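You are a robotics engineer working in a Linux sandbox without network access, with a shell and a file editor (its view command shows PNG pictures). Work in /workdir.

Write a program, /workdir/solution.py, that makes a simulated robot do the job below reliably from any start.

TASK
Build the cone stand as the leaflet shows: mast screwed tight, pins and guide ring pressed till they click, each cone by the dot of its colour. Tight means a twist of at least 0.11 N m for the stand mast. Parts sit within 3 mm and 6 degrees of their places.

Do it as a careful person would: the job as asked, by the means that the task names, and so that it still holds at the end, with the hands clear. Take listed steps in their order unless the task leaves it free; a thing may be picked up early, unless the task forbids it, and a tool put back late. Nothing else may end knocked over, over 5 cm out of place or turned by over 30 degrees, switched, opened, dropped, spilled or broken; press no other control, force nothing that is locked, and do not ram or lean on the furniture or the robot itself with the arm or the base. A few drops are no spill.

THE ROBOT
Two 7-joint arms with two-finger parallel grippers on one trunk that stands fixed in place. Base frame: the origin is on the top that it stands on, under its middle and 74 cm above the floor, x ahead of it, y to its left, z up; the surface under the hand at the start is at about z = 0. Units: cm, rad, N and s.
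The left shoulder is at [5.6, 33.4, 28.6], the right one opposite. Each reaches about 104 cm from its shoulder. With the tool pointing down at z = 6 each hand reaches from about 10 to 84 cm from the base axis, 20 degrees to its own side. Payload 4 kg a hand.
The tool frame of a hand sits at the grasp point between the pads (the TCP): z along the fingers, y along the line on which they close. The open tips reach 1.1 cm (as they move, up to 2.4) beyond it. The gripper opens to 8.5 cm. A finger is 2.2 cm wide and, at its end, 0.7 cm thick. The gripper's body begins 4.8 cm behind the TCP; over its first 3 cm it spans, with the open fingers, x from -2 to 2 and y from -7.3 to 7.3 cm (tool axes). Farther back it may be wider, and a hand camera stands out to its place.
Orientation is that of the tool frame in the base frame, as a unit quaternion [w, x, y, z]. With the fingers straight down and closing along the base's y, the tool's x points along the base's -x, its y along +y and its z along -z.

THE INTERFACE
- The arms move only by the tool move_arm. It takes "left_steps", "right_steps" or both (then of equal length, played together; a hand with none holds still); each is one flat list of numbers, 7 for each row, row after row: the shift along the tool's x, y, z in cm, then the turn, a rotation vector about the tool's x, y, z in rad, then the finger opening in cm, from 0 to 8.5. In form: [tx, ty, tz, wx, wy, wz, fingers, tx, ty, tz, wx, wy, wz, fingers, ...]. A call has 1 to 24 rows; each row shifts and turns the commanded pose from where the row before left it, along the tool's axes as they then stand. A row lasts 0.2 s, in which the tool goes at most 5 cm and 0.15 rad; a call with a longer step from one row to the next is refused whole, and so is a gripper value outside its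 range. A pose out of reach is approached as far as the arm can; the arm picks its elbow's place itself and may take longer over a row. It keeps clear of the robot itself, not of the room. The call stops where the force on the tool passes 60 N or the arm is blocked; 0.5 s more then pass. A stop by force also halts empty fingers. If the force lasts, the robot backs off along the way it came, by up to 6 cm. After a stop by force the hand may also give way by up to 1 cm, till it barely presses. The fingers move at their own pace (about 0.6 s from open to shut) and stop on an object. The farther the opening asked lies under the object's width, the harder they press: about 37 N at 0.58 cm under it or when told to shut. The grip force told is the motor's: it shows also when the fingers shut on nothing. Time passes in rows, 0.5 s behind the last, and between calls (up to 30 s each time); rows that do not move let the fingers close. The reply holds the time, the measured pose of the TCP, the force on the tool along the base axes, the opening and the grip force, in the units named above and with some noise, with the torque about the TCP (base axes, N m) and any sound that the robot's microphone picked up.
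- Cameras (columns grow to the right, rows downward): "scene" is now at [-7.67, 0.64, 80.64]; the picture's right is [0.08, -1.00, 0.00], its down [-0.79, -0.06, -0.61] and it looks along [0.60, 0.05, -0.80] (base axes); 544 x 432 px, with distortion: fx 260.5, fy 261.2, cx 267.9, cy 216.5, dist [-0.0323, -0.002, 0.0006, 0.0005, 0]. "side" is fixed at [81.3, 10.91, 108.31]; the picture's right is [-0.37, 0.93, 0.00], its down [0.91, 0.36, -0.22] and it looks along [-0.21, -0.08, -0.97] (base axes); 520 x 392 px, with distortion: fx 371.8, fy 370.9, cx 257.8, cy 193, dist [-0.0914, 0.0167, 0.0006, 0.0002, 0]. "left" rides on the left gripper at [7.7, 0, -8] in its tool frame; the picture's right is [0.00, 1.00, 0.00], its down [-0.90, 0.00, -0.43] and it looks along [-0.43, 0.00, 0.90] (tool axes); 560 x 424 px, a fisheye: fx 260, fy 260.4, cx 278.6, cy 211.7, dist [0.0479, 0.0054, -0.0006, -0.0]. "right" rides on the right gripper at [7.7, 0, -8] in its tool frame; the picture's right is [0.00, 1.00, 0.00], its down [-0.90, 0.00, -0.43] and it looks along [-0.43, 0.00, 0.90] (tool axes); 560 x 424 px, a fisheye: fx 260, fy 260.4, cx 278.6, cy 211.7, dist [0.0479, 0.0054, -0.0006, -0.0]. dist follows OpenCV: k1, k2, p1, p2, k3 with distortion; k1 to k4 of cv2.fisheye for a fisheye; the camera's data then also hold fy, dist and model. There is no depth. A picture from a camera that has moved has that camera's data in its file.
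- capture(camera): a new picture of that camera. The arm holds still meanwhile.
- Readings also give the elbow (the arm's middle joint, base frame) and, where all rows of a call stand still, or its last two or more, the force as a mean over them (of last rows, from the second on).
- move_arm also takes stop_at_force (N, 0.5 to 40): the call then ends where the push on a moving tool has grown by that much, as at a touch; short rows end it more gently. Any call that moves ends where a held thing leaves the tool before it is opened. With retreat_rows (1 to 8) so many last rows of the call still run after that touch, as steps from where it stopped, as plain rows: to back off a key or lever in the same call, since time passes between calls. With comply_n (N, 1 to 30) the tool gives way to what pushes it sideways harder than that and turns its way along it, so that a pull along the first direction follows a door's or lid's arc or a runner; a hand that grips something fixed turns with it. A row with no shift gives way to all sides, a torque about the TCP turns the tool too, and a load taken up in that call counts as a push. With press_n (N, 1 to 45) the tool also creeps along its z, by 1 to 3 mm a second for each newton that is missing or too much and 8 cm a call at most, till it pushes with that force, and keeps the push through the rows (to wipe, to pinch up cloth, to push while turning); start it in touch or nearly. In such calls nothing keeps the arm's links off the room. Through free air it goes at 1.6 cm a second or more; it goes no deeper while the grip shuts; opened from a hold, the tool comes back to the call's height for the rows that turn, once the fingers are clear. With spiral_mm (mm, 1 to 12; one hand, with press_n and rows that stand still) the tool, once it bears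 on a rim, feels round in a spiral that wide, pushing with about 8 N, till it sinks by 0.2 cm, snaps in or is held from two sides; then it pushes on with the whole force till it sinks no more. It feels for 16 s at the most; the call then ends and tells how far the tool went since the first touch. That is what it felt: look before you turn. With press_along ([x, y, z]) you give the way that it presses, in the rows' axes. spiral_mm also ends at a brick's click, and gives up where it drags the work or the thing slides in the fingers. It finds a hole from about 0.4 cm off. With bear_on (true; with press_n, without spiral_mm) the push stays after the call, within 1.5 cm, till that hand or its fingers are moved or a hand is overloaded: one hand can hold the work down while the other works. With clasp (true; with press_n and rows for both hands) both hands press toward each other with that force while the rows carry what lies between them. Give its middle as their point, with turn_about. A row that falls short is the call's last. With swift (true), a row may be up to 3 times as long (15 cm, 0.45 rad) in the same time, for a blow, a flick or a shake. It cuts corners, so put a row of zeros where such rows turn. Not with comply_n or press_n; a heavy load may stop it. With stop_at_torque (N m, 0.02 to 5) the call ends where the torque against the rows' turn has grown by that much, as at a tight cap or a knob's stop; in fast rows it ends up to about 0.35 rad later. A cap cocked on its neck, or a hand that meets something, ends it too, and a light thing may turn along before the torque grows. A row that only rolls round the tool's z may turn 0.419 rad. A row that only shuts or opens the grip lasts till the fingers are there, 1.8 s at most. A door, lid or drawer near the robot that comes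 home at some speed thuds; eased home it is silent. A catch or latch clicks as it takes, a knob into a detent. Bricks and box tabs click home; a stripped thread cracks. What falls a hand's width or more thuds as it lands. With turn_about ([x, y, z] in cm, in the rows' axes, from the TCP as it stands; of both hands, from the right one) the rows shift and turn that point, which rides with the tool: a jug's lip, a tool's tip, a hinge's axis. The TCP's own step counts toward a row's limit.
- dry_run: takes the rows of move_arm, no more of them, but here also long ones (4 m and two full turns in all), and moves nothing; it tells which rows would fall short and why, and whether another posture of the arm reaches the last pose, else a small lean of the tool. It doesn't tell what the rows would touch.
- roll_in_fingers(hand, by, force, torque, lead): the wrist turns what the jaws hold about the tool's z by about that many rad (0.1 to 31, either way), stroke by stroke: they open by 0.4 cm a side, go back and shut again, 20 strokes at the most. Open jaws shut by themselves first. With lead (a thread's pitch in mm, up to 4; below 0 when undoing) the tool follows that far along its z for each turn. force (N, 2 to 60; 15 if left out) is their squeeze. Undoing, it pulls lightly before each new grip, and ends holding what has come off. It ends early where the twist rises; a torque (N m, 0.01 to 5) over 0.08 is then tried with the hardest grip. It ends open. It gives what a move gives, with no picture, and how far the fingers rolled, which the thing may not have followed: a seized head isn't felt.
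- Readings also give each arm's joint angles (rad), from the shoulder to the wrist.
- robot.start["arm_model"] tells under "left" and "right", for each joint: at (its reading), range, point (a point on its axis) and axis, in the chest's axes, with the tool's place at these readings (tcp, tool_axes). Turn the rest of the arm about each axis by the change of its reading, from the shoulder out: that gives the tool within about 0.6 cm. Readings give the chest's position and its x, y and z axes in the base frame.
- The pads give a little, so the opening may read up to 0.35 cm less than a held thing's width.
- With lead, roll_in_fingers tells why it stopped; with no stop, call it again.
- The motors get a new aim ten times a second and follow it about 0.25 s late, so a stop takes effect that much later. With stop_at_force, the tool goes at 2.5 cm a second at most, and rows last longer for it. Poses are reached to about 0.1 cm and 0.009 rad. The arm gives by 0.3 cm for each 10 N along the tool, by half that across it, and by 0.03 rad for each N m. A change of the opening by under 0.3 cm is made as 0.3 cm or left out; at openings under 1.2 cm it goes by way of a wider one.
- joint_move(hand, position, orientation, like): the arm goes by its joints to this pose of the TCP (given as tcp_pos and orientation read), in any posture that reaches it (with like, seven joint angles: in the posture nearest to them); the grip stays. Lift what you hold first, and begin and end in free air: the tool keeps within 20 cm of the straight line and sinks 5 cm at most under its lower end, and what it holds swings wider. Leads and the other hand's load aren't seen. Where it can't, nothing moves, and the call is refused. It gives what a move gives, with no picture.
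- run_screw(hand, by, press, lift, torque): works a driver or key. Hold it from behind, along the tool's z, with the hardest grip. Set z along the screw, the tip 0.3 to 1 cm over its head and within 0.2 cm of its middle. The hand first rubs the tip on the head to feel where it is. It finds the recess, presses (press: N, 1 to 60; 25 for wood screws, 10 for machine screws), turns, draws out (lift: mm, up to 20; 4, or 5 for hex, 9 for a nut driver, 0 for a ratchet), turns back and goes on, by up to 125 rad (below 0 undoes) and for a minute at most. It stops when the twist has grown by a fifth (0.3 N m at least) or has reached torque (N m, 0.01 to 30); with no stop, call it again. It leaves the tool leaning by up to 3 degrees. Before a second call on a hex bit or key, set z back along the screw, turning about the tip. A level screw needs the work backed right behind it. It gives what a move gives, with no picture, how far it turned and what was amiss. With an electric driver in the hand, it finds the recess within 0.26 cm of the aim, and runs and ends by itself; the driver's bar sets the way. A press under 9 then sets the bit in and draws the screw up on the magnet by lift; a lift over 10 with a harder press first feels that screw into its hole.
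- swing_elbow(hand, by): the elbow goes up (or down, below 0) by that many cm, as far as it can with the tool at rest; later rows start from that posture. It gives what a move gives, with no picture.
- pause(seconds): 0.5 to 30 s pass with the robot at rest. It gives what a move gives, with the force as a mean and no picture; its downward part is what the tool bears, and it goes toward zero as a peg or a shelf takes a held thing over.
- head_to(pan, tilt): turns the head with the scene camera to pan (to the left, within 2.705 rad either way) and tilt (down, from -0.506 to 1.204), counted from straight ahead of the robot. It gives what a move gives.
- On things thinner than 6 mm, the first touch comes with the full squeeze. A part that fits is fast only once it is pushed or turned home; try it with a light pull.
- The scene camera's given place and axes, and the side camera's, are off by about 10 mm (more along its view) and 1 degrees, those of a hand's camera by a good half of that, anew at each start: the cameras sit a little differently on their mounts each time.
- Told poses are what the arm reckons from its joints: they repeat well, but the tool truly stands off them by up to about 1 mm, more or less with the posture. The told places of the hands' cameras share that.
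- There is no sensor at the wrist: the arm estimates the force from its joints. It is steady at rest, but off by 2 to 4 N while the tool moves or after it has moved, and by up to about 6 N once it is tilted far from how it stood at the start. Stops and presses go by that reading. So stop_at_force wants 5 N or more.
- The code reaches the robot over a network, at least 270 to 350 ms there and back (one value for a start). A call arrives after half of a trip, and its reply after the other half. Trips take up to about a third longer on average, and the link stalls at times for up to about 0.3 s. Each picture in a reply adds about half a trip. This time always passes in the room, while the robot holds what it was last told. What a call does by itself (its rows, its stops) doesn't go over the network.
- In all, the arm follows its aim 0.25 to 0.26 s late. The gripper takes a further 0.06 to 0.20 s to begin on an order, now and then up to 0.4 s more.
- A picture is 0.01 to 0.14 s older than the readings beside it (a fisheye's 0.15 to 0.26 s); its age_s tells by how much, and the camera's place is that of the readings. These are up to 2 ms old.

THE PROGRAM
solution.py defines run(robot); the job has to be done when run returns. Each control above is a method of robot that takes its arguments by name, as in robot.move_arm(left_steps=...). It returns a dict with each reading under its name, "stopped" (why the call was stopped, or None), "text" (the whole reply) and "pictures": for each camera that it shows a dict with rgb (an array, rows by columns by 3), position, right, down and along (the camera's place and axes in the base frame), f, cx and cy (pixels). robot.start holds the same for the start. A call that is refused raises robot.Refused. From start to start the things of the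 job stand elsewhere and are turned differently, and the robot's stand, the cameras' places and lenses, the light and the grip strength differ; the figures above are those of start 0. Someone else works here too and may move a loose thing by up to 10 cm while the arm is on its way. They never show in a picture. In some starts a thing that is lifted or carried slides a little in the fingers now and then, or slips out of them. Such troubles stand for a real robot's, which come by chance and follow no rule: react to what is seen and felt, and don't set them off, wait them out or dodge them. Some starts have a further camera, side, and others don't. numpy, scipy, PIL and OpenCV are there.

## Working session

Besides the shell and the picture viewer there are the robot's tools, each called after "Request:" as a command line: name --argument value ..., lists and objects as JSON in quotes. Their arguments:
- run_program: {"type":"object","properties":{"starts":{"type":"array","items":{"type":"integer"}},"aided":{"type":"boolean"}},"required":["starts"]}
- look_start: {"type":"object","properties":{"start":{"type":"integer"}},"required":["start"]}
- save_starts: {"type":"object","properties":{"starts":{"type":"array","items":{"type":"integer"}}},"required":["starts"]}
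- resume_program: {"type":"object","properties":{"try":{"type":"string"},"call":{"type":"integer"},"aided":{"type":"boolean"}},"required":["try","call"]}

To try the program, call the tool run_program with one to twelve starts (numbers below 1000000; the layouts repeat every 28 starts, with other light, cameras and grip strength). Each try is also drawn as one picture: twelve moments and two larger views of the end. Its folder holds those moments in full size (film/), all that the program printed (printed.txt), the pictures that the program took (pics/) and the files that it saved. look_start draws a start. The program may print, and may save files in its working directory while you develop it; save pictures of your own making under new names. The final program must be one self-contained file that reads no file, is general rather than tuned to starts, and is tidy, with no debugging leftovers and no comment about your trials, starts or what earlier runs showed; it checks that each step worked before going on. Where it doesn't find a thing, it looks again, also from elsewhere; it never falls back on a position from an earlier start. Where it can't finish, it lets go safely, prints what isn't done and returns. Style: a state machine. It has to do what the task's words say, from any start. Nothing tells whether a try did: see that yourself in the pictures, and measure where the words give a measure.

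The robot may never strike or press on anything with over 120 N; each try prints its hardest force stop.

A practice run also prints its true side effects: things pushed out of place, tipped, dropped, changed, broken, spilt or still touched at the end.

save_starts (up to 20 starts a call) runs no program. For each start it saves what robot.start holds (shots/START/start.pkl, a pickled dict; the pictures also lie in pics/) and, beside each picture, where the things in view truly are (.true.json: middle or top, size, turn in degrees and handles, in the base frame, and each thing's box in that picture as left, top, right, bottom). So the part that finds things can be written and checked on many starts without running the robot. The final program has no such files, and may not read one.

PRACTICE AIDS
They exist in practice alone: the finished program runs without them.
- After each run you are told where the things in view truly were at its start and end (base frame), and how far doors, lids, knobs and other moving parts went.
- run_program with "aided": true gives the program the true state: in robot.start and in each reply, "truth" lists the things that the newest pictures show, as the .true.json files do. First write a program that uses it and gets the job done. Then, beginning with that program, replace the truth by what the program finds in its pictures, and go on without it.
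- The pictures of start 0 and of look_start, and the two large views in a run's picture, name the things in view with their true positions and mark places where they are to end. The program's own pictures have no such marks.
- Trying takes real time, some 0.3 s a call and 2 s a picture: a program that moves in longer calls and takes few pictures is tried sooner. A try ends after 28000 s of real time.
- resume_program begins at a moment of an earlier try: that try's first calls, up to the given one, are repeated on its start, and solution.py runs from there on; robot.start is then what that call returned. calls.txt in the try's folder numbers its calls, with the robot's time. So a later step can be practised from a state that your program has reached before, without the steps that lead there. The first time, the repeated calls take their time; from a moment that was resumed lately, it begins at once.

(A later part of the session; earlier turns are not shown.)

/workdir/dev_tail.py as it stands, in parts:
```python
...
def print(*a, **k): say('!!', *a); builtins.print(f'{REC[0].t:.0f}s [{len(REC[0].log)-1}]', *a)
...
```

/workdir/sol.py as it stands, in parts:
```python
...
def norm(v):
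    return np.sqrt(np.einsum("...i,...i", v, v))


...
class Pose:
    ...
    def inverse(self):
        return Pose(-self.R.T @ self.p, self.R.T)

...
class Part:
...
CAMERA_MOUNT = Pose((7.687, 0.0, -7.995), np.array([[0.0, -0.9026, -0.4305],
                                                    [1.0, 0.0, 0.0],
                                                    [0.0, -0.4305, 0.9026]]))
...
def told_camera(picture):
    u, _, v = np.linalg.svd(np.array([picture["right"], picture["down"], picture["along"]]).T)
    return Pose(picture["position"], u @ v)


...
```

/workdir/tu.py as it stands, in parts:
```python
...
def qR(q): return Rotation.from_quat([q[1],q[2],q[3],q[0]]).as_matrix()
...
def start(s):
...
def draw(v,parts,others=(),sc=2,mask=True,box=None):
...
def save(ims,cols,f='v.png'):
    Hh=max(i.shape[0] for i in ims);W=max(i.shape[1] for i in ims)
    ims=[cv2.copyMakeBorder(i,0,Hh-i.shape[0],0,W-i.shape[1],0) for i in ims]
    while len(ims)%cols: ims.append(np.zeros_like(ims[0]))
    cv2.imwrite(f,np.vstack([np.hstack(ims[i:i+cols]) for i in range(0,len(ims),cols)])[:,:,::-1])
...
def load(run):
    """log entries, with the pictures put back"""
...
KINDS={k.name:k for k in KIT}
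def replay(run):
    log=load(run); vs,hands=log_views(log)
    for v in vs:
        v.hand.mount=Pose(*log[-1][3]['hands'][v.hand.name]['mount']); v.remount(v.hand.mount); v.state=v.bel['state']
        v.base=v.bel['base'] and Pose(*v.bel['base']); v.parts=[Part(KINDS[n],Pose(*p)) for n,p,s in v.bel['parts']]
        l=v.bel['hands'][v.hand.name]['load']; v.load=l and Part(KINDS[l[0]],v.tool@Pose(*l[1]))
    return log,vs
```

```bash
cd /workdir; sort -k2 -n memlog.txt | tail -2; wc -l memlog.txt; pkill -f memlog; pkill -f "seq 1 400"; sed -n '/choose pin/,$p' runs/019_start66/dev.txt | cut -c1-210 | sed -n 1,150p
```

```text
12:59:39 2096 5.33
12:59:23 2108 4.27
195 memlog.txt
   395s [154] cpu  1.7 choose pin at [43.89, 42.5, 5.12] left cost 1.7 lean 0 -> [56.52, 10.06, 0.6]
      fit_resting pin x1 share 0.93  moved [0.02, -0.03, 0.0] [0.0, -0.0, -0.0] ERR [0.01, -0.03, -0.08] tilt 0/0 was ERR [-0.01, -0.0, -0.08] 
   406s [159] cpu  0.3 approach [43.91, 42.47, 5.12]
   416s [164] cpu  0.0 grasp op 0.81 in hand [-0.05, -0.01, 4.41] axis [-0.0, 0.002, -1.0] base [51.53, 5.06, 0.0] 0.0
   421s [166] cpu  0.1 carry 
      fit_held pin x2 share 0.73  moved [0.02, 0.0, 0.15] [-0.0, 0.0, -0.0] ERR [0.05, -0.02, 0.04] tilt 0/0 was ERR [0.03, -0.02, -0.11] 
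   426s [170] cpu  0.9 examine op 0.81 in hand [-0.03, -0.01, 4.27] axis [0.0, 0.002, -1.0] base [51.81, 4.96, 0.0] 0.1
      [171]     at [-0.07, -0.06, 2.49] ax [0.0, -0.0] F [0.4, -0.7, -0.5] op 0.81
      [172]     at [0.06, 0.02, 2.47] ax [0.0, -0.0] F [0.6, 0.8, -0.6] op 0.81
      [173]     at [0.05, 0.07, 2.43] ax [0.0, -0.0] F [1.5, -0.9, -1.0] op 0.81
      [174]     at [-0.04, -0.05, 2.48] ax [0.0, -0.0] F [0.1, -1.1, -1.5] op 0.81
   431s [174] cpu  0.0 align 
      [175]  {'stop_at_force': 6} touch  at [0.05, -0.04, 1.72] ax [0.0, -0.0] F [1.7, -1.3, 0.8] op 0.81
      [176]  {'stop_at_force': 8} touch  at [0.07, -0.04, 1.54] ax [0.0, -0.0] F [1.5, 0.7, -0.1] op 0.81
      [177]  {'press_n': 12}   at [0.03, 0.02, 1.21] ax [-0.008, -0.0] F [0.4, 0.5, 11.1] op 0.81
      [178]  {'stop_at_force': 6} touch  at [-0.1, 0.1, 1.11] ax [-0.002, -0.0] F [1.5, 0.9, 0.9] op 0.81
   438s [178] cpu  0.0 insert 
      [179]  {'press_n': 16}   at [-0.09, 0.09, 1.11] ax [-0.01, 0.002] F [-1.1, 3.0, 17.3] op 0.81
      [180]  {'press_n': 24}  snap at [-0.08, 0.08, 0.61] ax [-0.014, 0.004] F [0.8, 0.7, 21.1] op 0.81
   442s [180] cpu  0.0 click 
   448s [183] cpu  0.0 release 
      fit seated pin x1 share 0.93 moved [-0.03, 0.0, -0.0] [0.0, -0.1, 0.0] ERR [-0.01, -0.07, -0.0] tilt 0/0
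   448s [184] cpu  0.2 verify base [51.75, 5.0, 0.0] 0.4
   448s [184] cpu  1.5 choose pin at [48.1, 42.49, 5.13] left cost 1.7 lean 0 -> [56.78, 0.03, 0.6]
      fit_resting pin x1 share 0.93  moved [0.04, -0.02, -0.0] [0.0, -0.0, -0.0] ERR [0.04, -0.03, -0.07] tilt 0/0 was ERR [0.0, -0.01, -0.07] 
   458s [189] cpu  0.3 approach [48.14, 42.47, 5.13]
   470s [195] cpu  0.0 grasp op 0.81 in hand [-0.03, 0.01, 4.37] axis [-0.002, -0.002, -1.0] base [51.75, 5.0, 0.0] 0.4
   476s [197] cpu  0.7 carry 
      fit_held pin x2 share 0.73  moved [-0.02, 0.0, 0.18] [0.0, 0.1, -0.0] ERR [0.01, -0.07, 0.05] tilt 0/0 was ERR [0.02, -0.07, -0.14] 
   481s [201] cpu  0.9 examine op 0.81 in hand [-0.05, 0.01, 4.19] axis [0.001, -0.002, -1.0] base [51.75, 5.0, 0.0] 0.5
      [202]     at [0.02, 0.01, 2.51] ax [0.003, -0.004] F [1.9, -0.1, 0.5] op 0.81
   483s [202] cpu  0.0 align 
      [203]  {'stop_at_force': 6} touch  at [0.06, -0.03, 1.63] ax [0.003, -0.004] F [1.2, -1.3, 0.3] op 0.81
      [204]  {'stop_at_force': 8} touch  at [0.06, -0.03, 1.61] ax [0.003, -0.004] F [0.8, -1.2, 0.2] op 0.81
      [205]  {'press_n': 12}   at [0.01, 0.0, 1.27] ax [-0.009, 0.002] F [0.2, -0.7, 11.2] op 0.81
      [206]  {'stop_at_force': 6} touch  at [0.0, 0.01, 1.14] ax [-0.013, 0.006] F [3.1, -2.7, -0.6] op 0.81
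   490s [206] cpu  0.0 insert 
      [207]  {'press_n': 16}   at [-0.0, 0.02, 1.14] ax [-0.019, 0.006] F [2.5, -2.7, 15.9] op 0.81
      [208]  {'press_n': 24}   at [-0.02, 0.02, 1.08] ax [-0.021, 0.006] F [0.7, -0.4, 24.9] op 0.81
      [209]  {'press_n': 31}  snap at [0.01, 0.03, 0.7] ax [-0.025, 0.008] F [1.8, -0.4, 31.1] op 0.81
   496s [209] cpu  0.0 click 
   502s [212] cpu  0.0 release 
      fit seated pin x1 share 0.93 moved [-0.03, 0.0, 0.0] [-0.1, -0.1, 0.0] ERR [0.03, -0.01, 0.0] tilt 0/1
   502s [213] cpu  0.1 verify base [51.73, 5.05, 0.0] 0.4
   502s [213] cpu  1.0 choose pin at [56.52, 42.5, 5.12] left cost 2.1 lean 0 -> [46.7, 10.01, 0.6]
      fit_resting pin x1 share 0.90  moved [-0.04, -0.04, 0.0] [0.0, -0.0, 0.0] ERR [-0.02, -0.04, -0.07] tilt 0/0 was ERR [0.02, -0.0, -0.08] 
   513s [218] cpu  0.4 approach [56.48, 42.46, 5.13]
   524s [224] cpu  0.0 grasp op 0.81 in hand [0.03, -0.0, 4.42] axis [0.002, 0.0, -1.0] base [51.73, 5.05, 0.0] 0.4
   528s [226] cpu  0.1 carry 
      fit_held pin x2 share 0.71  moved [0.0, 0.07, 0.22] [0.2, -0.0, 0.0] ERR [0.0, -0.05, 0.12] tilt 0/0 was ERR [0.0, -0.11, -0.1] 
   534s [230] cpu  0.8 examine op 0.81 in hand [0.1, 0.0, 4.21] axis [-0.001, -0.0, -1.0] base [51.73, 5.04, 0.0] 0.3
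      [231]     at [0.0, 0.08, 2.43] ax [0.005, 0.004] F [1.3, -0.1, 0.6] op 0.81
      [232]     at [-0.03, -0.07, 2.47] ax [0.005, 0.004] F [0.8, 1.0, 0.2] op 0.81
      [233]     at [-0.03, 0.05, 2.44] ax [0.005, 0.004] F [0.4, -0.3, -0.6] op 0.81
   538s [233] cpu  0.0 align 
      [234]  {'stop_at_force': 6} touch  at [-0.03, 0.04, 1.19] ax [0.005, 0.004] F [1.2, 0.1, -1.6] op 0.81
   540s [234] cpu  0.0 insert 
      [235]  {'press_n': 16}  snap at [-0.02, 0.05, 0.74] ax [-0.002, 0.006] F [-2.3, 1.8, 15.9] op 0.81
   542s [235] cpu  0.0 click 
   548s [238] cpu  0.0 release 
      fit seated pin x1 share 0.86 moved [0.01, -0.01, -0.0] [-0.0, 0.1, -0.0] ERR [0.0, -0.14, -0.0] tilt 0/0
   548s [239] cpu  0.2 verify base [51.72, 5.0, 0.0] 0.4
   548s [239] cpu  0.4 choose pin at [52.32, 42.49, 5.11] left cost 1.3 lean 0 -> [46.75, -0.03, 0.6]
      fit_resting pin x1 share 0.93  moved [0.03, 0.04, 0.0] [-0.0, -0.0, 0.0] ERR [0.04, 0.03, -0.09] tilt 0/0 was ERR [0.02, -0.01, -0.09] 
   560s [245] cpu  0.2 approach [52.34, 42.53, 5.11]
   571s [250] cpu  0.0 grasp op 0.81 in hand [-0.06, -0.01, 4.41] axis [0.001, 0.001, -1.0] base [51.72, 5.0, 0.0] 0.4
   577s [252] cpu  1.0 carry 
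      fit_held pin x2 share 0.47 SLID moved [0.0, 0.05, -0.1] [0.1, -0.0, -0.0] ERR [-0.01, 0.03, -0.11] tilt 0/0 was ERR [-0.01, -0.01, -0.01] 
   590s [257] cpu  4.3 examine op 0.81 in hand [-0.11, -0.01, 4.51] axis [0.003, 0.001, -1.0] base [51.7, 5.06, 0.0] 0.4
      [258]     at [0.04, -0.01, 2.49] ax [-0.0, -0.002] F [2.0, 0.3, -0.6] op 0.81
   593s [258] cpu  0.0 align 
      [259]  {'stop_at_force': 6} touch  at [-0.01, 0.05, 1.5] ax [0.0, -0.002] F [0.2, -0.7, 0.0] op 0.81
      [260]  {'press_n': 12}   at [0.03, 0.09, 0.99] ax [-0.007, 0.002] F [0.2, 0.6, 11.2] op 0.81
      [261]  {'stop_at_force': 6} touch  at [-0.03, 0.09, 0.84] ax [-0.008, 0.001] F [1.5, 0.8, -0.4] op 0.81
   598s [261] cpu  0.0 insert 
      [262]  {'press_n': 16}   at [-0.03, 0.09, 0.84] ax [-0.018, 0.005] F [2.0, 1.8, 16.0] op 0.81
      [263]  {'press_n': 24}  snap at [-0.01, 0.1, 0.42] ax [-0.021, 0.008] F [2.8, 1.7, 22.9] op 0.81
   602s [263] cpu  0.0 click 
   608s [266] cpu  0.0 release 
      fit seated pin x1 share 0.92 moved [-0.01, 0.01, -0.0] [0.1, -0.6, 0.0] ERR [0.05, -0.05, -0.0] tilt 1/1
   608s [267] cpu  0.2 verify base [51.68, 5.07, 0.0] 0.3
   608s [267] cpu  2.0 choose holder at [58.94, -13.53, 2.75] right cost 1.8 lean 0 -> [56.66, 10.1, 2.1]
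      fit_resting holder x1 share 0.74  moved [-0.15, -0.09, -0.01] [0.0, 0.0, -0.0] ERR [-0.21, -0.02, 0.14] tilt 0/0 was ERR [-0.06, 0.07, 0.15] 
   626s [273] cpu  1.1 approach [58.79, -13.62, 2.74]
   634s [278] cpu  0.0 grasp op 2.29 in hand [-0.01, 0.01, 4.3] axis [-0.001, -0.004, -1.0] base [51.68, 5.07, 0.0] 0.3
   638s [280] cpu  0.5 carry 
      fit_held holder x1 share 0.78 SLID moved [0.43, -0.01, -0.22] [-0.1, 0.3, 0.0] ERR [-0.37, 0.01, -0.07] tilt 0/0 was ERR [-0.8, 0.01, 0.15] 
      fit_held holder x2 share 0.80  moved [0.49, -0.0, -0.14] [-0.0, 0.0, 0.0] ERR [-0.31, 0.01, 0.01] tilt 0/0 was ERR [-0.8, 0.01, 0.15] 
   643s [284] cpu  1.7 examine op 2.29 in hand [0.48, 0.02, 4.44] axis [-0.0, -0.005, -1.0] base [51.37, 5.09, 0.0] 0.3
      [285]     at [-0.02, 0.03, 10.15] ax [-0.0, 0.001] F [-1.4, -1.8, -0.7] op 2.29
   646s [285] cpu  0.0 align 
      [286]  {'stop_at_force': 6} touch  at [0.05, -0.01, 9.39] ax [-0.0, 0.001] F [-0.8, -0.6, -1.6] op 2.29
      [287]  {'stop_at_force': 8} touch  at [0.05, 0.01, 9.4] ax [-0.006, -0.003] F [-2.9, 1.5, -1.7] op 2.29
      [288]  {'press_n': 12}   at [-0.21, -0.04, 8.66] ax [-0.008, -0.003] F [-3.7, 0.1, 6.9] op 2.15
      [289]  {'stop_at_force': 6} touch  at [-0.47, -0.11, 8.04] ax [0.002, 0.001] F [-2.2, 0.4, 0.3] op 2.15
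   652s [289] cpu  0.0 insert 
!! insert: the holder does not go in
   652s [289] cpu  0.0 recover 
      fit_held holder x1 share 0.33  moved [0.0, 0.0, -0.04] [0.0, 0.0, 0.0] ERR [-0.53, -0.01, 0.19] tilt 0/63 was ERR [-0.53, -0.01, 0.23] 
      fit_held holder x2 share 0.31  moved [0.28, -0.0, 0.11] [-0.0, -1.5, -0.0] ERR [-0.4, 0.09, 0.34] tilt 1/62 was ERR [-0.63, 0.09, 0.23] 
   657s [293] cpu  1.8 examine op 2.15 in hand [0.76, 0.02, 4.33] axis [-0.026, -0.005, -1.0] base [51.39, 5.07, 0.0] 0.2
      [294]     at [-0.03, -0.04, 8.16] ax [-0.002, 0.003] F [-3.9, -1.4, -0.1] op 2.15
   660s [294] cpu  0.0 align 
      [295]  {'stop_at_force': 6} touch  at [0.06, 0.06, 8.2] ax [-0.004, 0.001] F [-3.5, 0.2, -0.2] op 2.15
   661s [295] cpu  0.0 insert 
!! insert: the holder does not go in
   661s [295] cpu  0.0 recover 
      fit_held holder x1 share 0.45 SLID moved [0.88, -0.02, 0.27] [-0.1, -12.1, -0.0] ERR [0.21, 0.03, 0.5] tilt 12/61 was ERR [-0.22, 0.05, 0.28] 
      fit_held holder x2 share 0.34  moved [-0.04, -0.0, -0.03] [-0.0, -0.2, -0.0] ERR [-0.27, -0.05, 0.25] tilt 0/61 was ERR [-0.22, -0.05, 0.28] 
   664s [299] cpu  1.7 examine op 2.15 in hand [0.72, 0.03, 4.36] axis [-0.029, -0.006, -1.0] base [51.37, 5.09, 0.0] 0.2
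      [300]     at [0.01, -0.04, 8.2] ax [0.003, -0.002] F [-3.9, 0.2, 2.3] op 2.15
   666s [300] cpu  0.0 align 
      [301]  {'stop_at_force': 6} touch  at [0.02, 0.08, 8.13] ax [-0.003, -0.006] F [-1.5, 1.6, 1.3] op 2.15
   668s [301] cpu  0.0 insert 
!! insert: the holder does not go in
   671s [303] cpu  0.0 recover 
   818s [405] cpu 45.6 survey 13: red  [44.3, -21.7, 5.5] | yell [48.6, -38.0, 5.5] | blue [51.7, -29.2, 5.4] | guid [50.0, 27.5, 1.7] | hold [56.4, -39.6, 2.6] | hold [61.8, -31.5, 2.5] | hold [58.7, -23.7, 2.
   818s [405] cpu  0.9 choose holder at [61.81, -31.47, 2.54] right cost 1.7 lean 0 -> [56.35, 10.11, 2.1]
      fit_resting holder x1 share 0.68  moved [-0.04, -0.01, -0.0] [0.0, -0.0, 0.0] ERR [-0.33, 0.02, -0.06] tilt 0/0 was ERR [-0.29, 0.03, -0.06] 
   848s [410] cpu  0.2 approach [61.77, -31.48, 2.54]
   855s [414] cpu  0.0 grasp op 2.26 in hand [-0.0, -0.0, 4.35] axis [0.003, 0.001, -1.0] base [51.37, 5.09, 0.0] 0.2
   864s [417] cpu  0.7 carry 
      fit_held holder x1 share 0.61 SLID moved [0.02, 0.2, -0.32] [-4.7, -0.1, -0.0] ERR [-0.3, -0.14, -0.42] tilt 5/0 was ERR [-0.31, -0.51, -0.09] 
      fit_held holder x2 share 0.66  moved [0.01, 0.46, 0.06] [0.6, -0.1, -0.0] ERR [-0.31, -0.08, -0.03] tilt 0/0 was ERR [-0.31, -0.51, -0.09] 
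   878s [422] cpu  6.4 examine op 2.26 in hand [0.46, 0.01, 4.3] axis [-0.008, -0.0, -1.0] base [51.4, 5.1, 0.0] 0.2
      [423]     at [-0.03, 0.0, 10.09] ax [-0.0, 0.001] F [-0.3, -0.5, -1.5] op 2.26
   881s [423] cpu  0.0 align 
      [424]  {'stop_at_force': 6} touch  at [0.03, 0.09, 9.53] ax [-0.003, -0.002] F [-0.5, -0.4, 1.0] op 2.26
      [425]  {'press_n': 12}   at [0.05, -0.0, 9.27] ax [-0.014, -0.008] F [-2.4, -0.6, 10.6] op 2.18
      [426]  {'stop_at_force': 6} touch  at [0.19, 0.11, 9.34] ax [-0.022, -0.015] F [-0.8, 0.8, 0.4] op 2.18
   886s [426] cpu  0.0 insert 
!! insert: the holder does not go in
   886s [426] cpu  0.0 recover 
      fit_held holder x1 share 0.45 SLID moved [0.04, -0.29, -1.24] [-1.0, -0.1, -0.0] ERR [-0.21, -0.31, -1.23] tilt 1/18 was ERR [-0.25, -0.06, 0.02] 
      fit_held holder x2 share 0.46 SLID moved [0.01, 0.52, 0.08] [12.0, -0.1, 0.3] ERR [-0.24, 0.03, 0.04] tilt 13/18 was ERR [-0.25, -0.06, 0.02] 
   890s [430] cpu  3.1 examine op 2.18 in hand [0.98, 0.01, 4.22] axis [-0.215, -0.001, -0.977] base [51.42, 5.07, 0.0] 0.2
      [431]     at [0.16, 0.62, 9.96] ax [-0.021, -0.222] F [-0.9, -1.1, -1.0] op 2.18
      [432]     at [0.01, 0.07, 10.14] ax [-0.002, 0.001] F [-1.6, -1.9, -0.7] op 2.18
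      [433]     at [0.03, 0.04, 10.09] ax [-0.002, 0.001] F [-1.7, -1.9, -0.7] op 2.18
   896s [433] cpu  0.0 align 
      [434]  {'stop_at_force': 6} touch  at [0.12, 0.0, 9.33] ax [-0.006, -0.003] F [-1.9, -1.2, 0.3] op 2.18
      [435]  {'stop_at_force': 8} touch  at [0.07, 0.0, 9.33] ax [-0.005, -0.01] F [-0.6, -1.4, 1.7] op 2.18
      [436]  {'press_n': 12}   at [0.02, -0.05, 9.31] ax [-0.018, -0.011] F [0.5, -1.3, 13.8] op 2.18
      [437]  {'stop_at_force': 6} touch  at [0.23, 0.16, 9.31] ax [-0.025, -0.018] F [-1.6, -1.5, 0.1] op 2.18
      [438]  {'press_n': 10, 'spiral_mm': 3}   at [0.08, 0.23, 9.24] ax [-0.03, -0.02] F [-1.4, -1.7, 10.6] op 2.18
      [439]  {'stop_at_force': 6} touch  at [0.13, 0.29, 9.2] ax [-0.029, -0.017] F [-1.3, -0.9, 0.9] op 2.18
   922s [439] cpu  0.1 insert 
!! insert: the holder does not go in
   922s [439] cpu  0.0 recover 
      fit_held holder x1 share 0.47 SLID moved [0.07, -0.66, -0.86] [-3.0, -0.3, -0.0] ERR [-0.16, -0.56, -0.84] tilt 3/10 was ERR [-0.22, -0.01, 0.03] 
```

View /workdir/runs/019_start66/film.png

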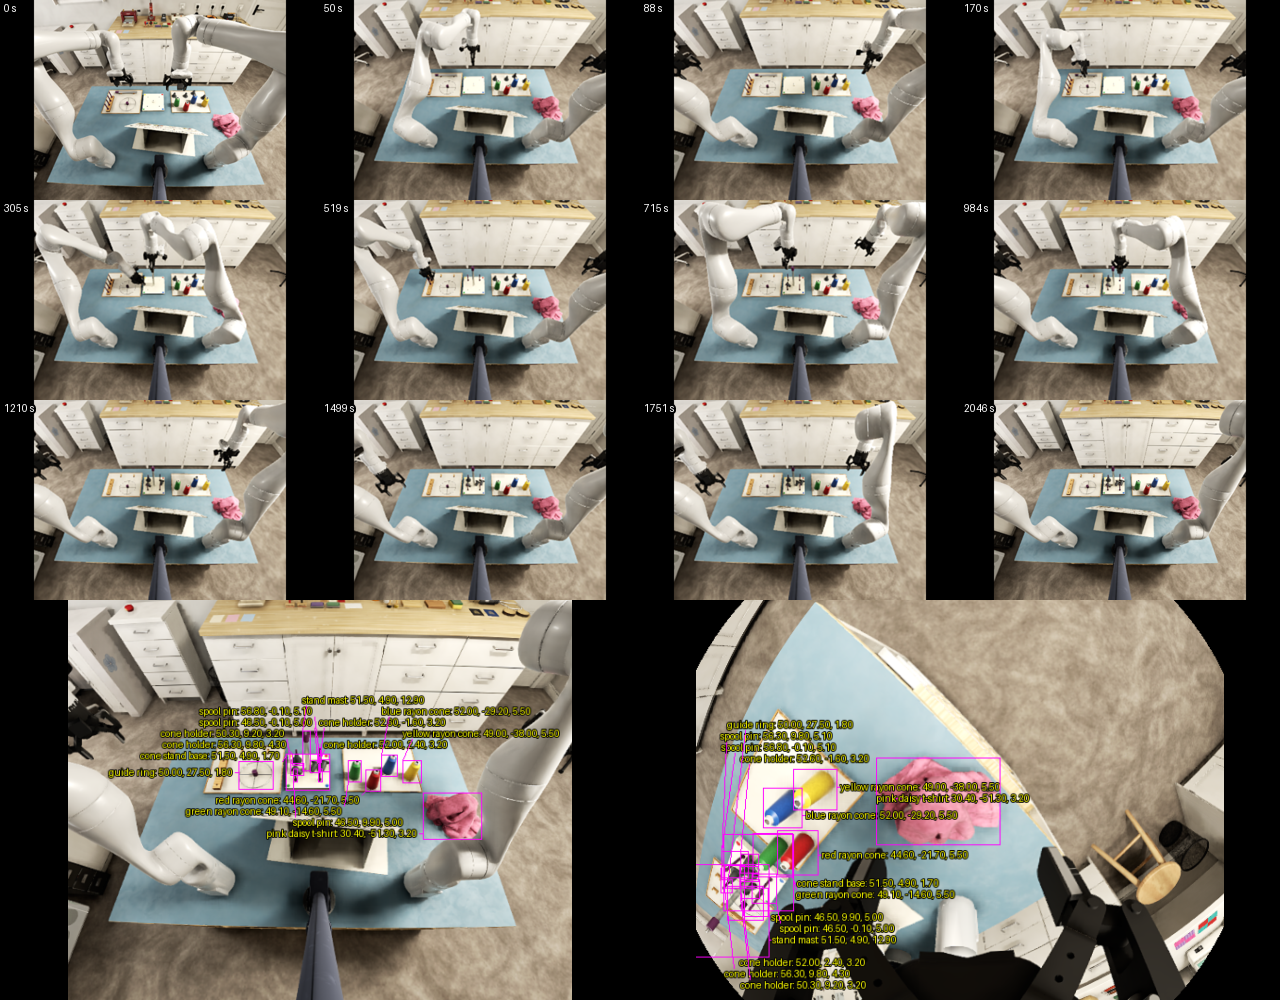

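```bash
cd /workdir; cat > tr.py <<'E'
import pickle,sys,numpy as np
log=pickle.load(open(f'runs/{sys.argv[1]}/log.pkl','rb')); names=sys.argv[4:]
for i in range(int(sys.argv[2]),int(sys.argv[3])+1):
    n,kw,r,b=log[i]
    if n=='capture':
        t=r['truth']; t=t if isinstance(t,list) else t['things']; base=b['base'][0]
        print(i,b['state'],kw['camera'],'bel',base[:2].round(2),{h:v['tool'][0].round(2).tolist() for h,v in b['hands'].items() if v['load']},' | '.join(f"{x['name'].split()[-1]} {x['centre']} t{x.get('tilt',0)}" for x in t if any(k in x['name'] for k in names) and (np.linalg.norm(x['centre'][:2]-base[:2])<13 or 'far' in names)))
E
python tr.py 019_start66 184 302 base pin holder; python tr.py 019_start66 410 432 base pin holder; head -12 runs/019_start66/dev.txt | cut -c1-200; python - <<'E'
import pickle,numpy as np
for r in (66,65,67):
    log=pickle.load(open(f'/workdir/runs/019_start{r}/log.pkl','rb'))
    for h,v in log[-1][3]['hands'].items(): print(r,h,v['mount'][0].round(2),v['offset'].round(2))
E
```

```text
184 verify left bel [51.81  4.96] {} base [51.7, 5.0, 1.7] t0 | pin [56.7, 10.1, 5.0] t0
189 approach left bel [51.75  5.  ] {} base [51.7, 5.0, 1.7] t0 | pin [56.7, 10.1, 5.0] t0
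198 examine left bel [51.75  5.  ] {'left': [56.75, 0.04, 8.47]} base [51.7, 5.0, 1.7] t0 | pin [56.7, 0.1, 8.6] t0 | pin [56.7, 10.1, 5.0] t0
201 examine right bel [51.75  5.  ] {'left': [56.77, 0.07, 8.47]} base [51.7, 5.0, 1.7] t0 | pin [56.7, 0.1, 8.6] t0 | pin [56.7, 10.1, 5.0] t0
213 verify left bel [51.75  5.  ] {} base [51.7, 5.1, 1.7] t0 | pin [56.7, 0.1, 5.0] t1 | pin [56.7, 10.1, 5.0] t0
218 approach left bel [51.73  5.05] {} base [51.7, 5.1, 1.7] t0 | pin [56.7, 0.1, 5.0] t1 | pin [56.7, 10.1, 5.0] t0
227 examine left bel [51.73  5.05] {'left': [46.78, 9.92, 8.52]} base [51.7, 5.1, 1.7] t0 | pin [46.8, 10.0, 8.6] t0 | pin [56.7, 0.1, 5.0] t0 | pin [56.7, 10.1, 5.0] t0
230 examine right bel [51.73  5.04] {'left': [46.8, 9.96, 8.53]} base [51.7, 5.1, 1.7] t0 | pin [46.8, 10.1, 8.6] t0 | pin [56.7, 0.1, 5.0] t0 | pin [56.7, 10.1, 5.0] t0
239 verify left bel [51.73  5.04] {} base [51.7, 5.1, 1.7] t0 | pin [46.7, 10.1, 5.0] t0 | pin [56.7, 0.1, 5.0] t0 | pin [56.7, 10.1, 5.0] t0
245 approach left bel [51.72  5.  ] {} base [51.7, 5.1, 1.7] t0 | pin [46.7, 10.1, 5.0] t0 | pin [56.7, 0.1, 5.0] t0 | pin [56.7, 10.1, 5.0] t0
253 examine left bel [51.72  5.  ] {'left': [46.8, -0.16, 8.38]} base [51.7, 5.1, 1.7] t0 | pin [46.7, 10.1, 5.0] t0 | pin [46.8, -0.1, 8.4] t0 | pin [56.7, 0.1, 5.0] t0 | pin [56.7, 10.1, 5.0] t0
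257 examine right bel [51.7   5.06] {'left': [46.8, -0.15, 8.37]} base [51.7, 5.1, 1.7] t0 | pin [46.7, 10.1, 5.0] t0 | pin [46.8, -0.1, 8.4] t0 | pin [56.7, 0.1, 5.0] t0 | pin [56.7, 10.1, 5.0] t0
267 verify left bel [51.7   5.06] {} base [51.7, 5.1, 1.7] t0 | pin [46.7, 10.1, 5.0] t0 | pin [46.6, 0.1, 5.0] t1 | pin [56.7, 0.1, 5.0] t0 | pin [56.7, 10.1, 5.0] t0
273 approach right bel [51.68  5.07] {} base [51.7, 5.1, 1.7] t0 | pin [46.7, 10.1, 5.0] t0 | pin [46.6, 0.1, 5.0] t1 | pin [56.7, 0.1, 5.0] t0 | pin [56.7, 10.1, 5.0] t0
281 examine right bel [51.68  5.07] {'right': [56.64, 10.12, 15.78]} base [51.7, 5.1, 1.7] t0 | holder [56.8, 10.1, 13.4] t0 | pin [46.7, 10.1, 5.0] t0 | pin [46.6, 0.1, 5.0] t1 | pin [56.7, 0.1, 5.0] t0 | pin [56.7, 10.1, 5.0] t0
284 examine left bel [51.37  5.09] {'right': [56.65, 10.11, 15.79]} base [51.7, 5.1, 1.7] t0 | holder [56.8, 10.1, 13.4] t0 | pin [46.7, 10.1, 5.0] t0 | pin [46.6, 0.1, 5.0] t1 | pin [56.7, 0.1, 5.0] t0 | pin [56.7, 10.1, 5.0] t0
290 examine right bel [51.37  5.09] {'right': [55.4, 10.0, 12.48]} base [51.7, 5.1, 1.7] t0 | holder [55.8, 10.0, 9.9] t63 | pin [46.7, 10.1, 5.0] t0 | pin [46.7, 0.1, 5.0] t1 | pin [56.7, 0.1, 5.0] t0 | pin [57.3, 10.0, 5.0] t9
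293 examine left bel [51.39  5.07] {'right': [55.52, 9.86, 12.51]} base [51.7, 5.1, 1.7] t0 | holder [55.9, 9.9, 9.9] t62 | pin [46.7, 10.1, 5.0] t0 | pin [46.7, 0.1, 5.0] t1 | pin [56.7, 0.1, 5.0] t0 | pin [57.3, 10.0, 5.0] t9
296 examine right bel [51.39  5.07] {'right': [55.77, 10.16, 12.55]} base [51.7, 5.1, 1.7] t0 | holder [56.0, 10.1, 10.0] t61 | pin [46.7, 10.1, 5.0] t0 | pin [46.7, 0.1, 5.0] t0 | pin [56.7, 0.1, 5.0] t0 | pin [57.4, 10.1, 5.1] t10
299 examine left bel [51.37  5.09] {'right': [55.74, 10.17, 12.56]} base [51.7, 5.1, 1.7] t0 | holder [56.0, 10.2, 10.0] t61 | pin [46.7, 10.1, 5.0] t0 | pin [46.7, 0.1, 5.0] t0 | pin [56.7, 0.1, 5.0] t0 | pin [57.4, 10.1, 5.1] t10
410 approach right bel [51.37  5.09] {} base [51.7, 5.1, 1.7] t0 | holder [50.5, 9.4, 3.2] t107 | pin [46.7, 10.1, 5.0] t0 | pin [46.7, 0.1, 5.0] t0 | pin [56.7, 0.1, 5.0] t0 | pin [57.0, 10.1, 5.1] t4
418 examine right bel [51.37  5.09] {'right': [56.4, 10.1, 15.94]} base [51.7, 5.1, 1.7] t0 | holder [56.4, 10.3, 13.8] t0 | holder [50.5, 9.4, 3.2] t107 | pin [46.7, 10.1, 5.0] t0 | pin [46.7, 0.1, 5.0] t0 | pin [56.7, 0.1, 5.0] t0 | pin [57.0, 10.1, 5.1] t4
422 examine left bel [51.4  5.1] {'right': [56.39, 10.1, 15.95]} base [51.7, 5.1, 1.7] t0 | holder [56.4, 10.3, 13.8] t0 | holder [50.5, 9.4, 3.2] t107 | pin [46.7, 10.1, 5.0] t0 | pin [46.7, 0.1, 5.0] t0 | pin [56.7, 0.1, 5.0] t0 | pin [57.0, 10.1, 5.1] t4
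427 examine right bel [51.4  5.1] {'right': [56.47, 9.74, 13.63]} base [51.7, 5.1, 1.7] t0 | holder [56.5, 9.9, 11.4] t18 | holder [50.5, 9.4, 3.2] t107 | pin [46.7, 10.1, 5.0] t0 | pin [46.7, 0.1, 5.0] t0 | pin [56.7, 0.1, 5.0] t0 | pin [57.0, 10.3, 5.1] t5
430 examine left bel [51.42  5.07] {'right': [56.48, 9.74, 13.63]} base [51.7, 5.1, 1.7] t0 | holder [56.5, 9.9, 11.4] t18 | holder [50.5, 9.4, 3.2] t107 | pin [46.7, 10.1, 5.0] t0 | pin [46.7, 0.1, 5.0] t0 | pin [56.7, 0.1, 5.0] t0 | pin [57.0, 10.3, 5.1] t5
    21s [10] cpu  1.5 overlook base [51.25, 3.75, 0.0] 0.0 leaflet [20.5, -4.0, 0.0] 83
    80s [48] cpu  4.6 calibrate base [51.64, 5.11, 0.0] 0.6 leaflet [20.5, -2.0, 0.0] 83
   129s [89] cpu 35.0 survey 14: red  [44.3, -21.7, 5.4] | yell [48.6, -38.1, 5.4] | blue [51.7, -29.2, 5.4] | guid [50.0, 27.5, 1.8] | mast [62.6, 31.2, 2.0]L | pin [56.5, 42.5, 5.1] | pin [52.3, 42.
   129s [89] cpu  0.2 choose mast at [62.59, 31.19, 2.03] left cost 0.2 lean 90 -> [51.64, 5.11, 2.3]
      fit_resting mast x1 share 0.85  moved [0.0, -0.03, 0.0] [-0.0, 0.0, 0.1] ERR [-0.02, 0.06, -0.06] tilt 90/90 was ERR [-0.01, 0.09, -0.07] 
   164s [92] cpu  0.4 approach [62.58, 31.16, 2.04]
   175s [98] cpu  0.0 grasp op 1.55 in hand [-10.18, 0.01, 1.45] axis [1.0, -0.001, -0.001] base [51.64, 5.11, 0.0] 0.6
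      fit_held mast x2 share 0.53  moved [-0.04, 0.88, 0.88] [3.6, 0.0, 0.0] ERR [-0.03, 0.27, 0.41] tilt 49/45 was ERR [0.01, -0.16, 0.01] 
      fit_held mast x2 share 0.59 SLID moved [0.51, -0.22, -0.08] [-3.3, 0.0, 0.1] ERR [0.01, 0.82, 0.78] tilt 45/45 was ERR [-0.52, 0.62, 0.41] 
   203s [114] cpu  5.4 hand_over op 2.15 in hand [-0.07, 0.14, 18.55] axis [0.059, -0.011, -0.998] base [51.64, 5.11, 0.0] 0.6
   219s [119] cpu  0.1 carry 
      fit_held mast x2 share 0.88 SLID moved [0.4, -0.54, -0.03] [-0.2, 0.4, 0.0] ERR [-0.36, 0.03, 0.11] tilt 0/0 was ERR [-0.84, 0.52, 0.14] 
66 left [ 7.54 -0.48 -8.27] [0.03 0.03 0.02]
66 right [ 8.86 -0.25 -9.19] [ 0.41 -0.09 -0.77]
65 left [ 7.6  -0.29 -7.92] [-0.03  0.02  0.04]
65 right [ 7.64  0.32 -7.42] [ 0.05  0.1  -0.09]
67 left [ 7.88  0.06 -8.13] [-0.   -0.02  0.05]
67 right [ 8.09 -0.05 -8.86] [-0.09 -0.11 -0.1 ]
```

```bash
cd /workdir; cat > t26.py <<'E'
from tu import *
run=sys.argv[1]; ks=list(map(int,sys.argv[2:]))
log,vs=replay(run); ims=[]
for v in vs:
    if v.k in ks:
        loads=[Part(KINDS[h['load'][0]],Pose(*h['tool'])@Pose(*h['load'][1])) for h in v.bel['hands'].values() if h['load']]
        near=[p for p in v.parts if norm((p.centre-v.base.p)[:2])<13 or not loads]
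        ims.append(draw(v,loads+near,sc=1.5 if 0 else 2,mask=False)[100:750,200:920])
save(ims,2)
E
python t26.py 019_start66 281 284 418 422
```

```text
(no output)
```

```bash
cd /workdir; cat > t27.py <<'E'
from tu import *
for run in sys.argv[1:]:
    log=pickle.load(open(f'runs/{run}/log.pkl','rb'))
    for h in('left','right'):
        r=log[0][2]; t=Pose(r[h+'_tcp_pos'],qR(r[h+'_orientation'])); c=told_camera(r['pictures'][h]); d0=c.p-(t@CAMERA_MOUNT).p
        a0=np.degrees(Rotation.from_matrix(c.R@(t@CAMERA_MOUNT).R.T).as_rotvec())
        D=[];Tl=[]
        for n,kw,r,b in log[1:]:
            if n=='capture' and kw['camera']==h:
                t=Pose(*b['hands'][h]['tool']); c=told_camera(r['pictures'][h]); D.append(c.p-(t@CAMERA_MOUNT).p); Tl.append(D[-1]@t.R)
        D=np.array(D);Tl=np.array(Tl)
        print(run,h,'start',d0.round(2),a0.round(1),'| later base-frame',np.median(D,0).round(2),D.std(0).round(2),'tool-frame',np.median(Tl,0).round(2),Tl.std(0).round(2),'mount',(log[-1][3]['hands'][h]['mount'][0]-CAMERA_MOUNT.p).round(2))
E
python t27.py 019_start{66,45,60,62,63,65,67,68,69,70}; python - <<'E'
import pickle
log=pickle.load(open('/workdir/runs/019_start66/log.pkl','rb')); print(log[0][2]['text'][:1100]); print({k:v for k,v in log[0][2]['pictures']['right'].items()}); print(log[1][2]['text'][:900]); print({k:v for k,v in log[281][2].items() if k!='truth'})
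E
```

```text
019_start66 left start [0.03 0.03 0.02] [-0. -0.  0.] | later base-frame [0.04 0.02 0.03] [0.03 0.03 0.03] tool-frame [ 0.04  0.01 -0.03] [0.04 0.03 0.03] mount [-0.15 -0.48 -0.27]
019_start66 right start [ 0.41 -0.09 -0.77] [ 0.  0. -0.] | later base-frame [-0.1   0.09 -0.79] [0.19 0.25 0.1 ] tool-frame [-0.22  0.04  0.79] [0.11 0.06 0.04] mount [ 1.17 -0.25 -1.2 ]
019_start45 left start [-0.03 -0.02  0.02] [ 0. -0.  0.] | later base-frame [-0.02 -0.03  0.03] [0.03 0.03 0.03] tool-frame [ 0.01  0.01 -0.02] [0.03 0.03 0.03] mount [-0.73 -0.03  0.5 ]
019_start45 right start [-0.08  0.08 -0.08] [0.  0.  0.1] | later base-frame [-0.09  0.09 -0.1 ] [0.02 0.03 0.02] tool-frame [ 0.01 -0.08  0.09] [0.08 0.08 0.04] mount [-0.31  0.14 -0.27]
019_start60 left start [ 0.02 -0.03  0.04] [0. 0. 0.] | later base-frame [ 0.04 -0.03  0.04] [0.03 0.03 0.03] tool-frame [ 0.03  0.01 -0.03] [0.03 0.04 0.03] mount [ 0.32 -0.12  0.7 ]
019_start60 right start [-0.09 -0.13 -0.09] [ 0. -0.  0.] | later base-frame [-0.09 -0.12 -0.11] [0.02 0.02 0.02] tool-frame [-0.1  -0.02  0.11] [0.1  0.11 0.04] mount [ 0.27 -0.25 -0.62]
019_start62 left start [-0.01  0.    0.02] [ 0.  -0.1  0. ] | later base-frame [-0.01 -0.02  0.02] [0.03 0.03 0.03] tool-frame [ 0.    0.01 -0.02] [0.03 0.03 0.03] mount [ 0.04 -0.11 -0.26]
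019_start62 right start [-0.09  0.04 -0.05] [ 0.1 -0.   0.1] | later base-frame [-0.07  0.05 -0.06] [0.02 0.03 0.02] tool-frame [-0.03 -0.04  0.06] [0.06 0.06 0.02] mount [-0.06 -0.15  0.59]
019_start63 left start [-0.    0.01  0.04] [-0.  0.  0.] | later base-frame [-0.02  0.01  0.02] [0.02 0.03 0.03] tool-frame [-0.01 -0.01 -0.02] [0.03 0.03 0.03] mount [-0.47  0.59  0.56]
019_start63 right start [ 0.04  0.1  -0.09] [ 0.  -0.1 -0.1] | later base-frame [ 0.06  0.1  -0.09] [0.02 0.03 0.02] tool-frame [ 0.05 -0.04  0.09] [0.08 0.07 0.03] mount [ 0.34 -0.06 -1.2 ]
019_start65 left start [-0.03  0.02  0.04] [0. 0. 0.] | later base-frame [-0.03  0.01  0.03] [0.02 0.02 0.03] tool-frame [-0.01  0.   -0.03] [0.03 0.03 0.03] mount [-0.08 -0.29  0.07]
019_start65 right start [ 0.05  0.1  -0.09] [-0.   0.1  0. ] | later base-frame [ 0.05  0.11 -0.1 ] [0.02 0.03 0.03] tool-frame [ 0.07 -0.04  0.1 ] [0.08 0.08 0.03] mount [-0.05  0.32  0.57]
019_start67 left start [-0.   -0.02  0.05] [-0.1 -0.   0. ] | later base-frame [ 0.04 -0.03  0.03] [0.03 0.03 0.03] tool-frame [ 0.02  0.02 -0.03] [0.04 0.04 0.03] mount [ 0.19  0.06 -0.13]
019_start67 right start [-0.09 -0.11 -0.1 ] [ 0. -0. -0.] | later base-frame [-0.09 -0.12 -0.11] [0.02 0.03 0.02] tool-frame [-0.09  0.04  0.11] [0.1  0.1  0.05] mount [ 0.41 -0.05 -0.86]
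019_start68 left start [-0.   -0.05  0.02] [ 0.  -0.1  0. ] | later base-frame [ 0.   -0.04  0.03] [0.03 0.03 0.03] tool-frame [ 0.01  0.02 -0.03] [0.04 0.04 0.03] mount [ 0.78  0.42 -1.1 ]
019_start68 right start [-0.15  0.01 -0.09] [ 0.  -0.1 -0. ] | later base-frame [-0.15 -0.01 -0.1 ] [0.02 0.03 0.03] tool-frame [-0.04 -0.02  0.1 ] [0.09 0.12 0.04] mount [-0.23  0.21  0.17]
019_start69 left start [-0.04  0.02  0.02] [-0.1  0.1 -0.1] | later base-frame [-0.03  0.01  0.02] [0.03 0.03 0.02] tool-frame [ 0.    0.01 -0.03] [0.03 0.04 0.03] mount [-0.5  -0.19  1.17]
019_start69 right start [ 0.04  0.1  -0.05] [-0.1  0.1 -0.1] | later base-frame [ 0.04  0.11 -0.09] [0.02 0.03 0.02] tool-frame [ 0.04 -0.05  0.09] [0.08 0.07 0.03] mount [-0.41 -0.17  1.01]
019_start70 left start [ 0.02 -0.01  0.02] [-0.1 -0.  -0. ] | later base-frame [ 0.   -0.03  0.02] [0.02 0.03 0.02] tool-frame [ 0.    0.01 -0.02] [0.03 0.03 0.03] mount [0.09 0.45 0.3 ]
019_start70 right start [-0.07 -0.05 -0.07] [-0.1 -0.  -0. ] | later base-frame [-0.09 -0.02 -0.07] [0.02 0.03 0.03] tool-frame [-0.04 -0.01  0.07] [0.05 0.07 0.04] mount [-0.08 -0.78  0.2 ]
time_s: 0.0
left_tcp_pos: [48.47, 24.61, 25.23]
left_orientation: [0.0, 0.0, 1.0, 0.0]
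left_contact_force: [0.0, 0.0, 0.0]
left_torque: [0.0, 0.0, 0.0]
left_opening: 8.51
left_grasp_force: 0.0
left_joint angles: [-0.36, 0.468, -0.824, 1.597, 0.358, 1.234, 2.611]
left_elbow: [23.1, 40.2, 66.31]
right_tcp_pos: [36.48, -9.26, 34.26]
right_orientation: [0.0, -0.001, 1.0, 0.0]
right_contact_force: [0.0, 0.0, 0.0]
right_torque: [0.0, 0.0, 0.0]
right_opening: 8.51
right_grasp_force: 0.1
right_joint angles: [0.389, 0.199, -0.335, 1.532, 0.066, 1.421, 2.414]
right_elbow: [13.68, -30.5, 69.89]
chest position: [-0.01, 0.02, 28.57]
chest axes: [[1.0, 0.0, 0.0], [0.0, 1.0, 0.0], [0.0, 0.0, 1.0]]
head pan, tilt: [-0.005, 0.918]
{'position': array([29.2 , -9.37, 41.48]), 'right': array([-1.6e-03,  1.0e+00,  1.0e-04]), 'down': array([0.9027, 0.0014, 0.4302]), 'along': array([ 4.302e-01,  7.000e-04, -9.027e-01]), 'f': 260.0, 'cx': 278.6, 'cy': 211.7, 'fy': 260.4, 'dist': array([ 0.0479,  0.0054, -0.0006, -0.    ]), 'model': 'fisheye', 'age_s': 0.252}
time_s: 1.5
left_tcp_pos: [48.42, 24.62, 31.96]
left_orientation: [0.001, 0.0, 1.0, 0.0]
left_contact_force: [1.1, 0.3, 0.4]
left_torque: [0.01, 0.19, -0.17]
left_opening: 8.51
left_grasp_force: 0.0
left_joint angles: [-0.37, 0.414, -0.85, 1.44, 0.311, 1.424, 2.658]
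left_elbow: [21.1, 39.7, 67.29]
right_tcp_pos: [36.48, -9.26, 34.25]
right_orientation: [0.0, -0.001, 1.0, 0.0]
right_contact_force: [0.1, 0.2, -0.8]
right_torque: [-0.03, 0.02, 0.0]
right_opening: 8.51
right_grasp_force: 0.1
right_joint angles: [0.389, 0.199, -0.335, 1.532, 0.066, 1.421, 2.414]
right_elbow: [13.68, -30.4, 69.9]
left joints allow a turn about the tool's z of: [1.047, -6.109]
chest position: [-0.01, 0.02, 28.57]
chest axes: [[1.0, 0.0, 0.0], [0.0, 1.0, 0.0], [0.0, 0.0, 1.0]]
head pan, tilt: [-0.005, 0.918]
{'stopped': None, 'text': 'taken', 'taken': '', 'pictures': {'right': {'position': array([64.1 , 10.  , 22.97]), 'right': array([ 0.0015, -1.    , -0.0035]), 'down': array([-0.9025, -0.0028,  0.4307]), 'along': array([-0.4307,  0.0025, -0.9025]), 'f': 260.0, 'cx': 278.6, 'cy': 211.7, 'fy': 260.4, 'dist': array([ 0.0479,  0.0054, -0.0006, -0.    ]), 'model': 'fisheye', 'age_s': 0.236}}}
```

```bash
cd /workdir; cat > t28.py <<'E'
from tu import *
for s in sorted(map(int,os.listdir('shots'))):
    if len(sys.argv)>1 and s<int(sys.argv[1]): continue
    r=pickle.load(open(f'shots/{s}/start.pkl','rb')); out=[]
    for h in('left','right'):
        t=Pose(r[h+'_tcp_pos'],qR(r[h+'_orientation'])); p=r['pictures'][h]; m=CAMERA_MOUNT.inverse()@t.inverse()@told_camera(p)
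        d=(t.inverse()@told_camera(p)).p-CAMERA_MOUNT.p; a=np.degrees(Rotation.from_matrix(m.R).as_rotvec())
        if norm(d)>0.25 or norm(a)>0.3 or p['f']!=260.0 or p['rgb'].shape!=(424,560,3): out.append(f"{h} {d.round(2)} {a.round(1)} f {p['f']} {p['rgb'].shape} {p.get('model')}")
    sc=r['pictures']['scene']
    print(s,list(r['pictures']),sc['rgb'].shape[:2],sc['f'],sc['position'].round(0),*out)
E
python t28.py | cut -c1-200; python - <<'E'
from tu import *
A=[]
for run in ('019_start60','019_start62'):
    log=pickle.load(open(f'runs/{run}/log.pkl','rb'))
    for n,kw,r,b in log[1:]:
        if n=='capture' and kw['camera']!='scene':
            h=kw['camera']; t=Pose(*b['hands'][h]['tool']); c=told_camera(r['pictures'][h]); A.append(norm(Rotation.from_matrix(c.R@(t@CAMERA_MOUNT).R.T).as_rotvec()))
print(np.percentile(A,[10,50,90,100]).round(4))
E
```

```text
0 ['scene', 'right', 'left', 'side'] (432, 544) 260.5 [-8.  1. 81.]
1 ['scene', 'right', 'left', 'side'] (432, 544) 247.7 [-8.  0. 81.]
2 ['scene', 'right', 'left', 'side'] (432, 544) 290.5 [-8. -0. 81.]
3 ['scene', 'right', 'left', 'side'] (432, 544) 261.6 [-7.  0. 82.]
4 ['scene', 'right', 'left', 'side'] (432, 544) 237.3 [-9. -0. 80.]
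5 ['scene', 'right', 'left', 'side'] (432, 544) 265.8 [-8. -1. 80.]
6 ['scene', 'right', 'left', 'side'] (432, 544) 271.4 [-8.  1. 81.]
7 ['scene', 'right', 'left', 'side'] (432, 544) 268.8 [-8. -0. 81.]
8 ['scene', 'right', 'left', 'side'] (432, 544) 299.0 [-8. -1. 80.]
9 ['scene', 'right', 'left', 'side'] (432, 544) 268.5 [-9.  0. 79.]
10 ['scene', 'right', 'left', 'side'] (432, 544) 252.1 [-7.  0. 82.]
11 ['scene', 'right', 'left', 'side'] (432, 544) 270.5 [-8.  0. 81.]
12 ['scene', 'right', 'left', 'side'] (432, 544) 248.1 [-7. -1. 81.]
13 ['scene', 'right', 'left', 'side'] (432, 544) 279.7 [-8. -0. 80.]
14 ['scene', 'right', 'left', 'side'] (432, 544) 303.2 [-7.  0. 81.]
15 ['scene', 'right', 'left', 'side'] (432, 544) 245.7 [-8. -3. 81.]
16 ['scene', 'right', 'left', 'side'] (432, 544) 281.1 [-7.  0. 82.]
17 ['scene', 'right', 'left', 'side'] (432, 544) 236.4 [-8.  0. 80.] right [-0.1  -0.08  0.27] [ 0.  -0.1  0.1] f 260.0 (424, 560, 3) fisheye
18 ['scene', 'right', 'left', 'side'] (432, 544) 302.5 [-8.  0. 81.]
19 ['scene', 'right', 'left', 'side'] (432, 544) 271.5 [-8.  1. 81.]
20 ['scene', 'right', 'left', 'side'] (432, 544) 284.0 [-8.  0. 81.]
21 ['scene', 'right', 'left', 'side'] (432, 544) 283.8 [-7. -1. 82.]
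22 ['scene', 'right', 'left', 'side'] (432, 544) 240.0 [-8. -1. 80.]
23 ['scene', 'right', 'left', 'side'] (432, 544) 284.0 [-7.  0. 81.]
24 ['scene', 'right', 'left', 'side'] (432, 544) 239.3 [-8.  1. 81.]
25 ['scene', 'right', 'left', 'side'] (432, 544) 286.8 [-8.  2. 80.]
26 ['scene', 'right', 'left', 'side'] (432, 544) 259.1 [-8. -1. 81.]
27 ['scene', 'right', 'left', 'side'] (432, 544) 282.1 [-8. -1. 80.]
[0.001  0.002  0.0032 0.0066]
```

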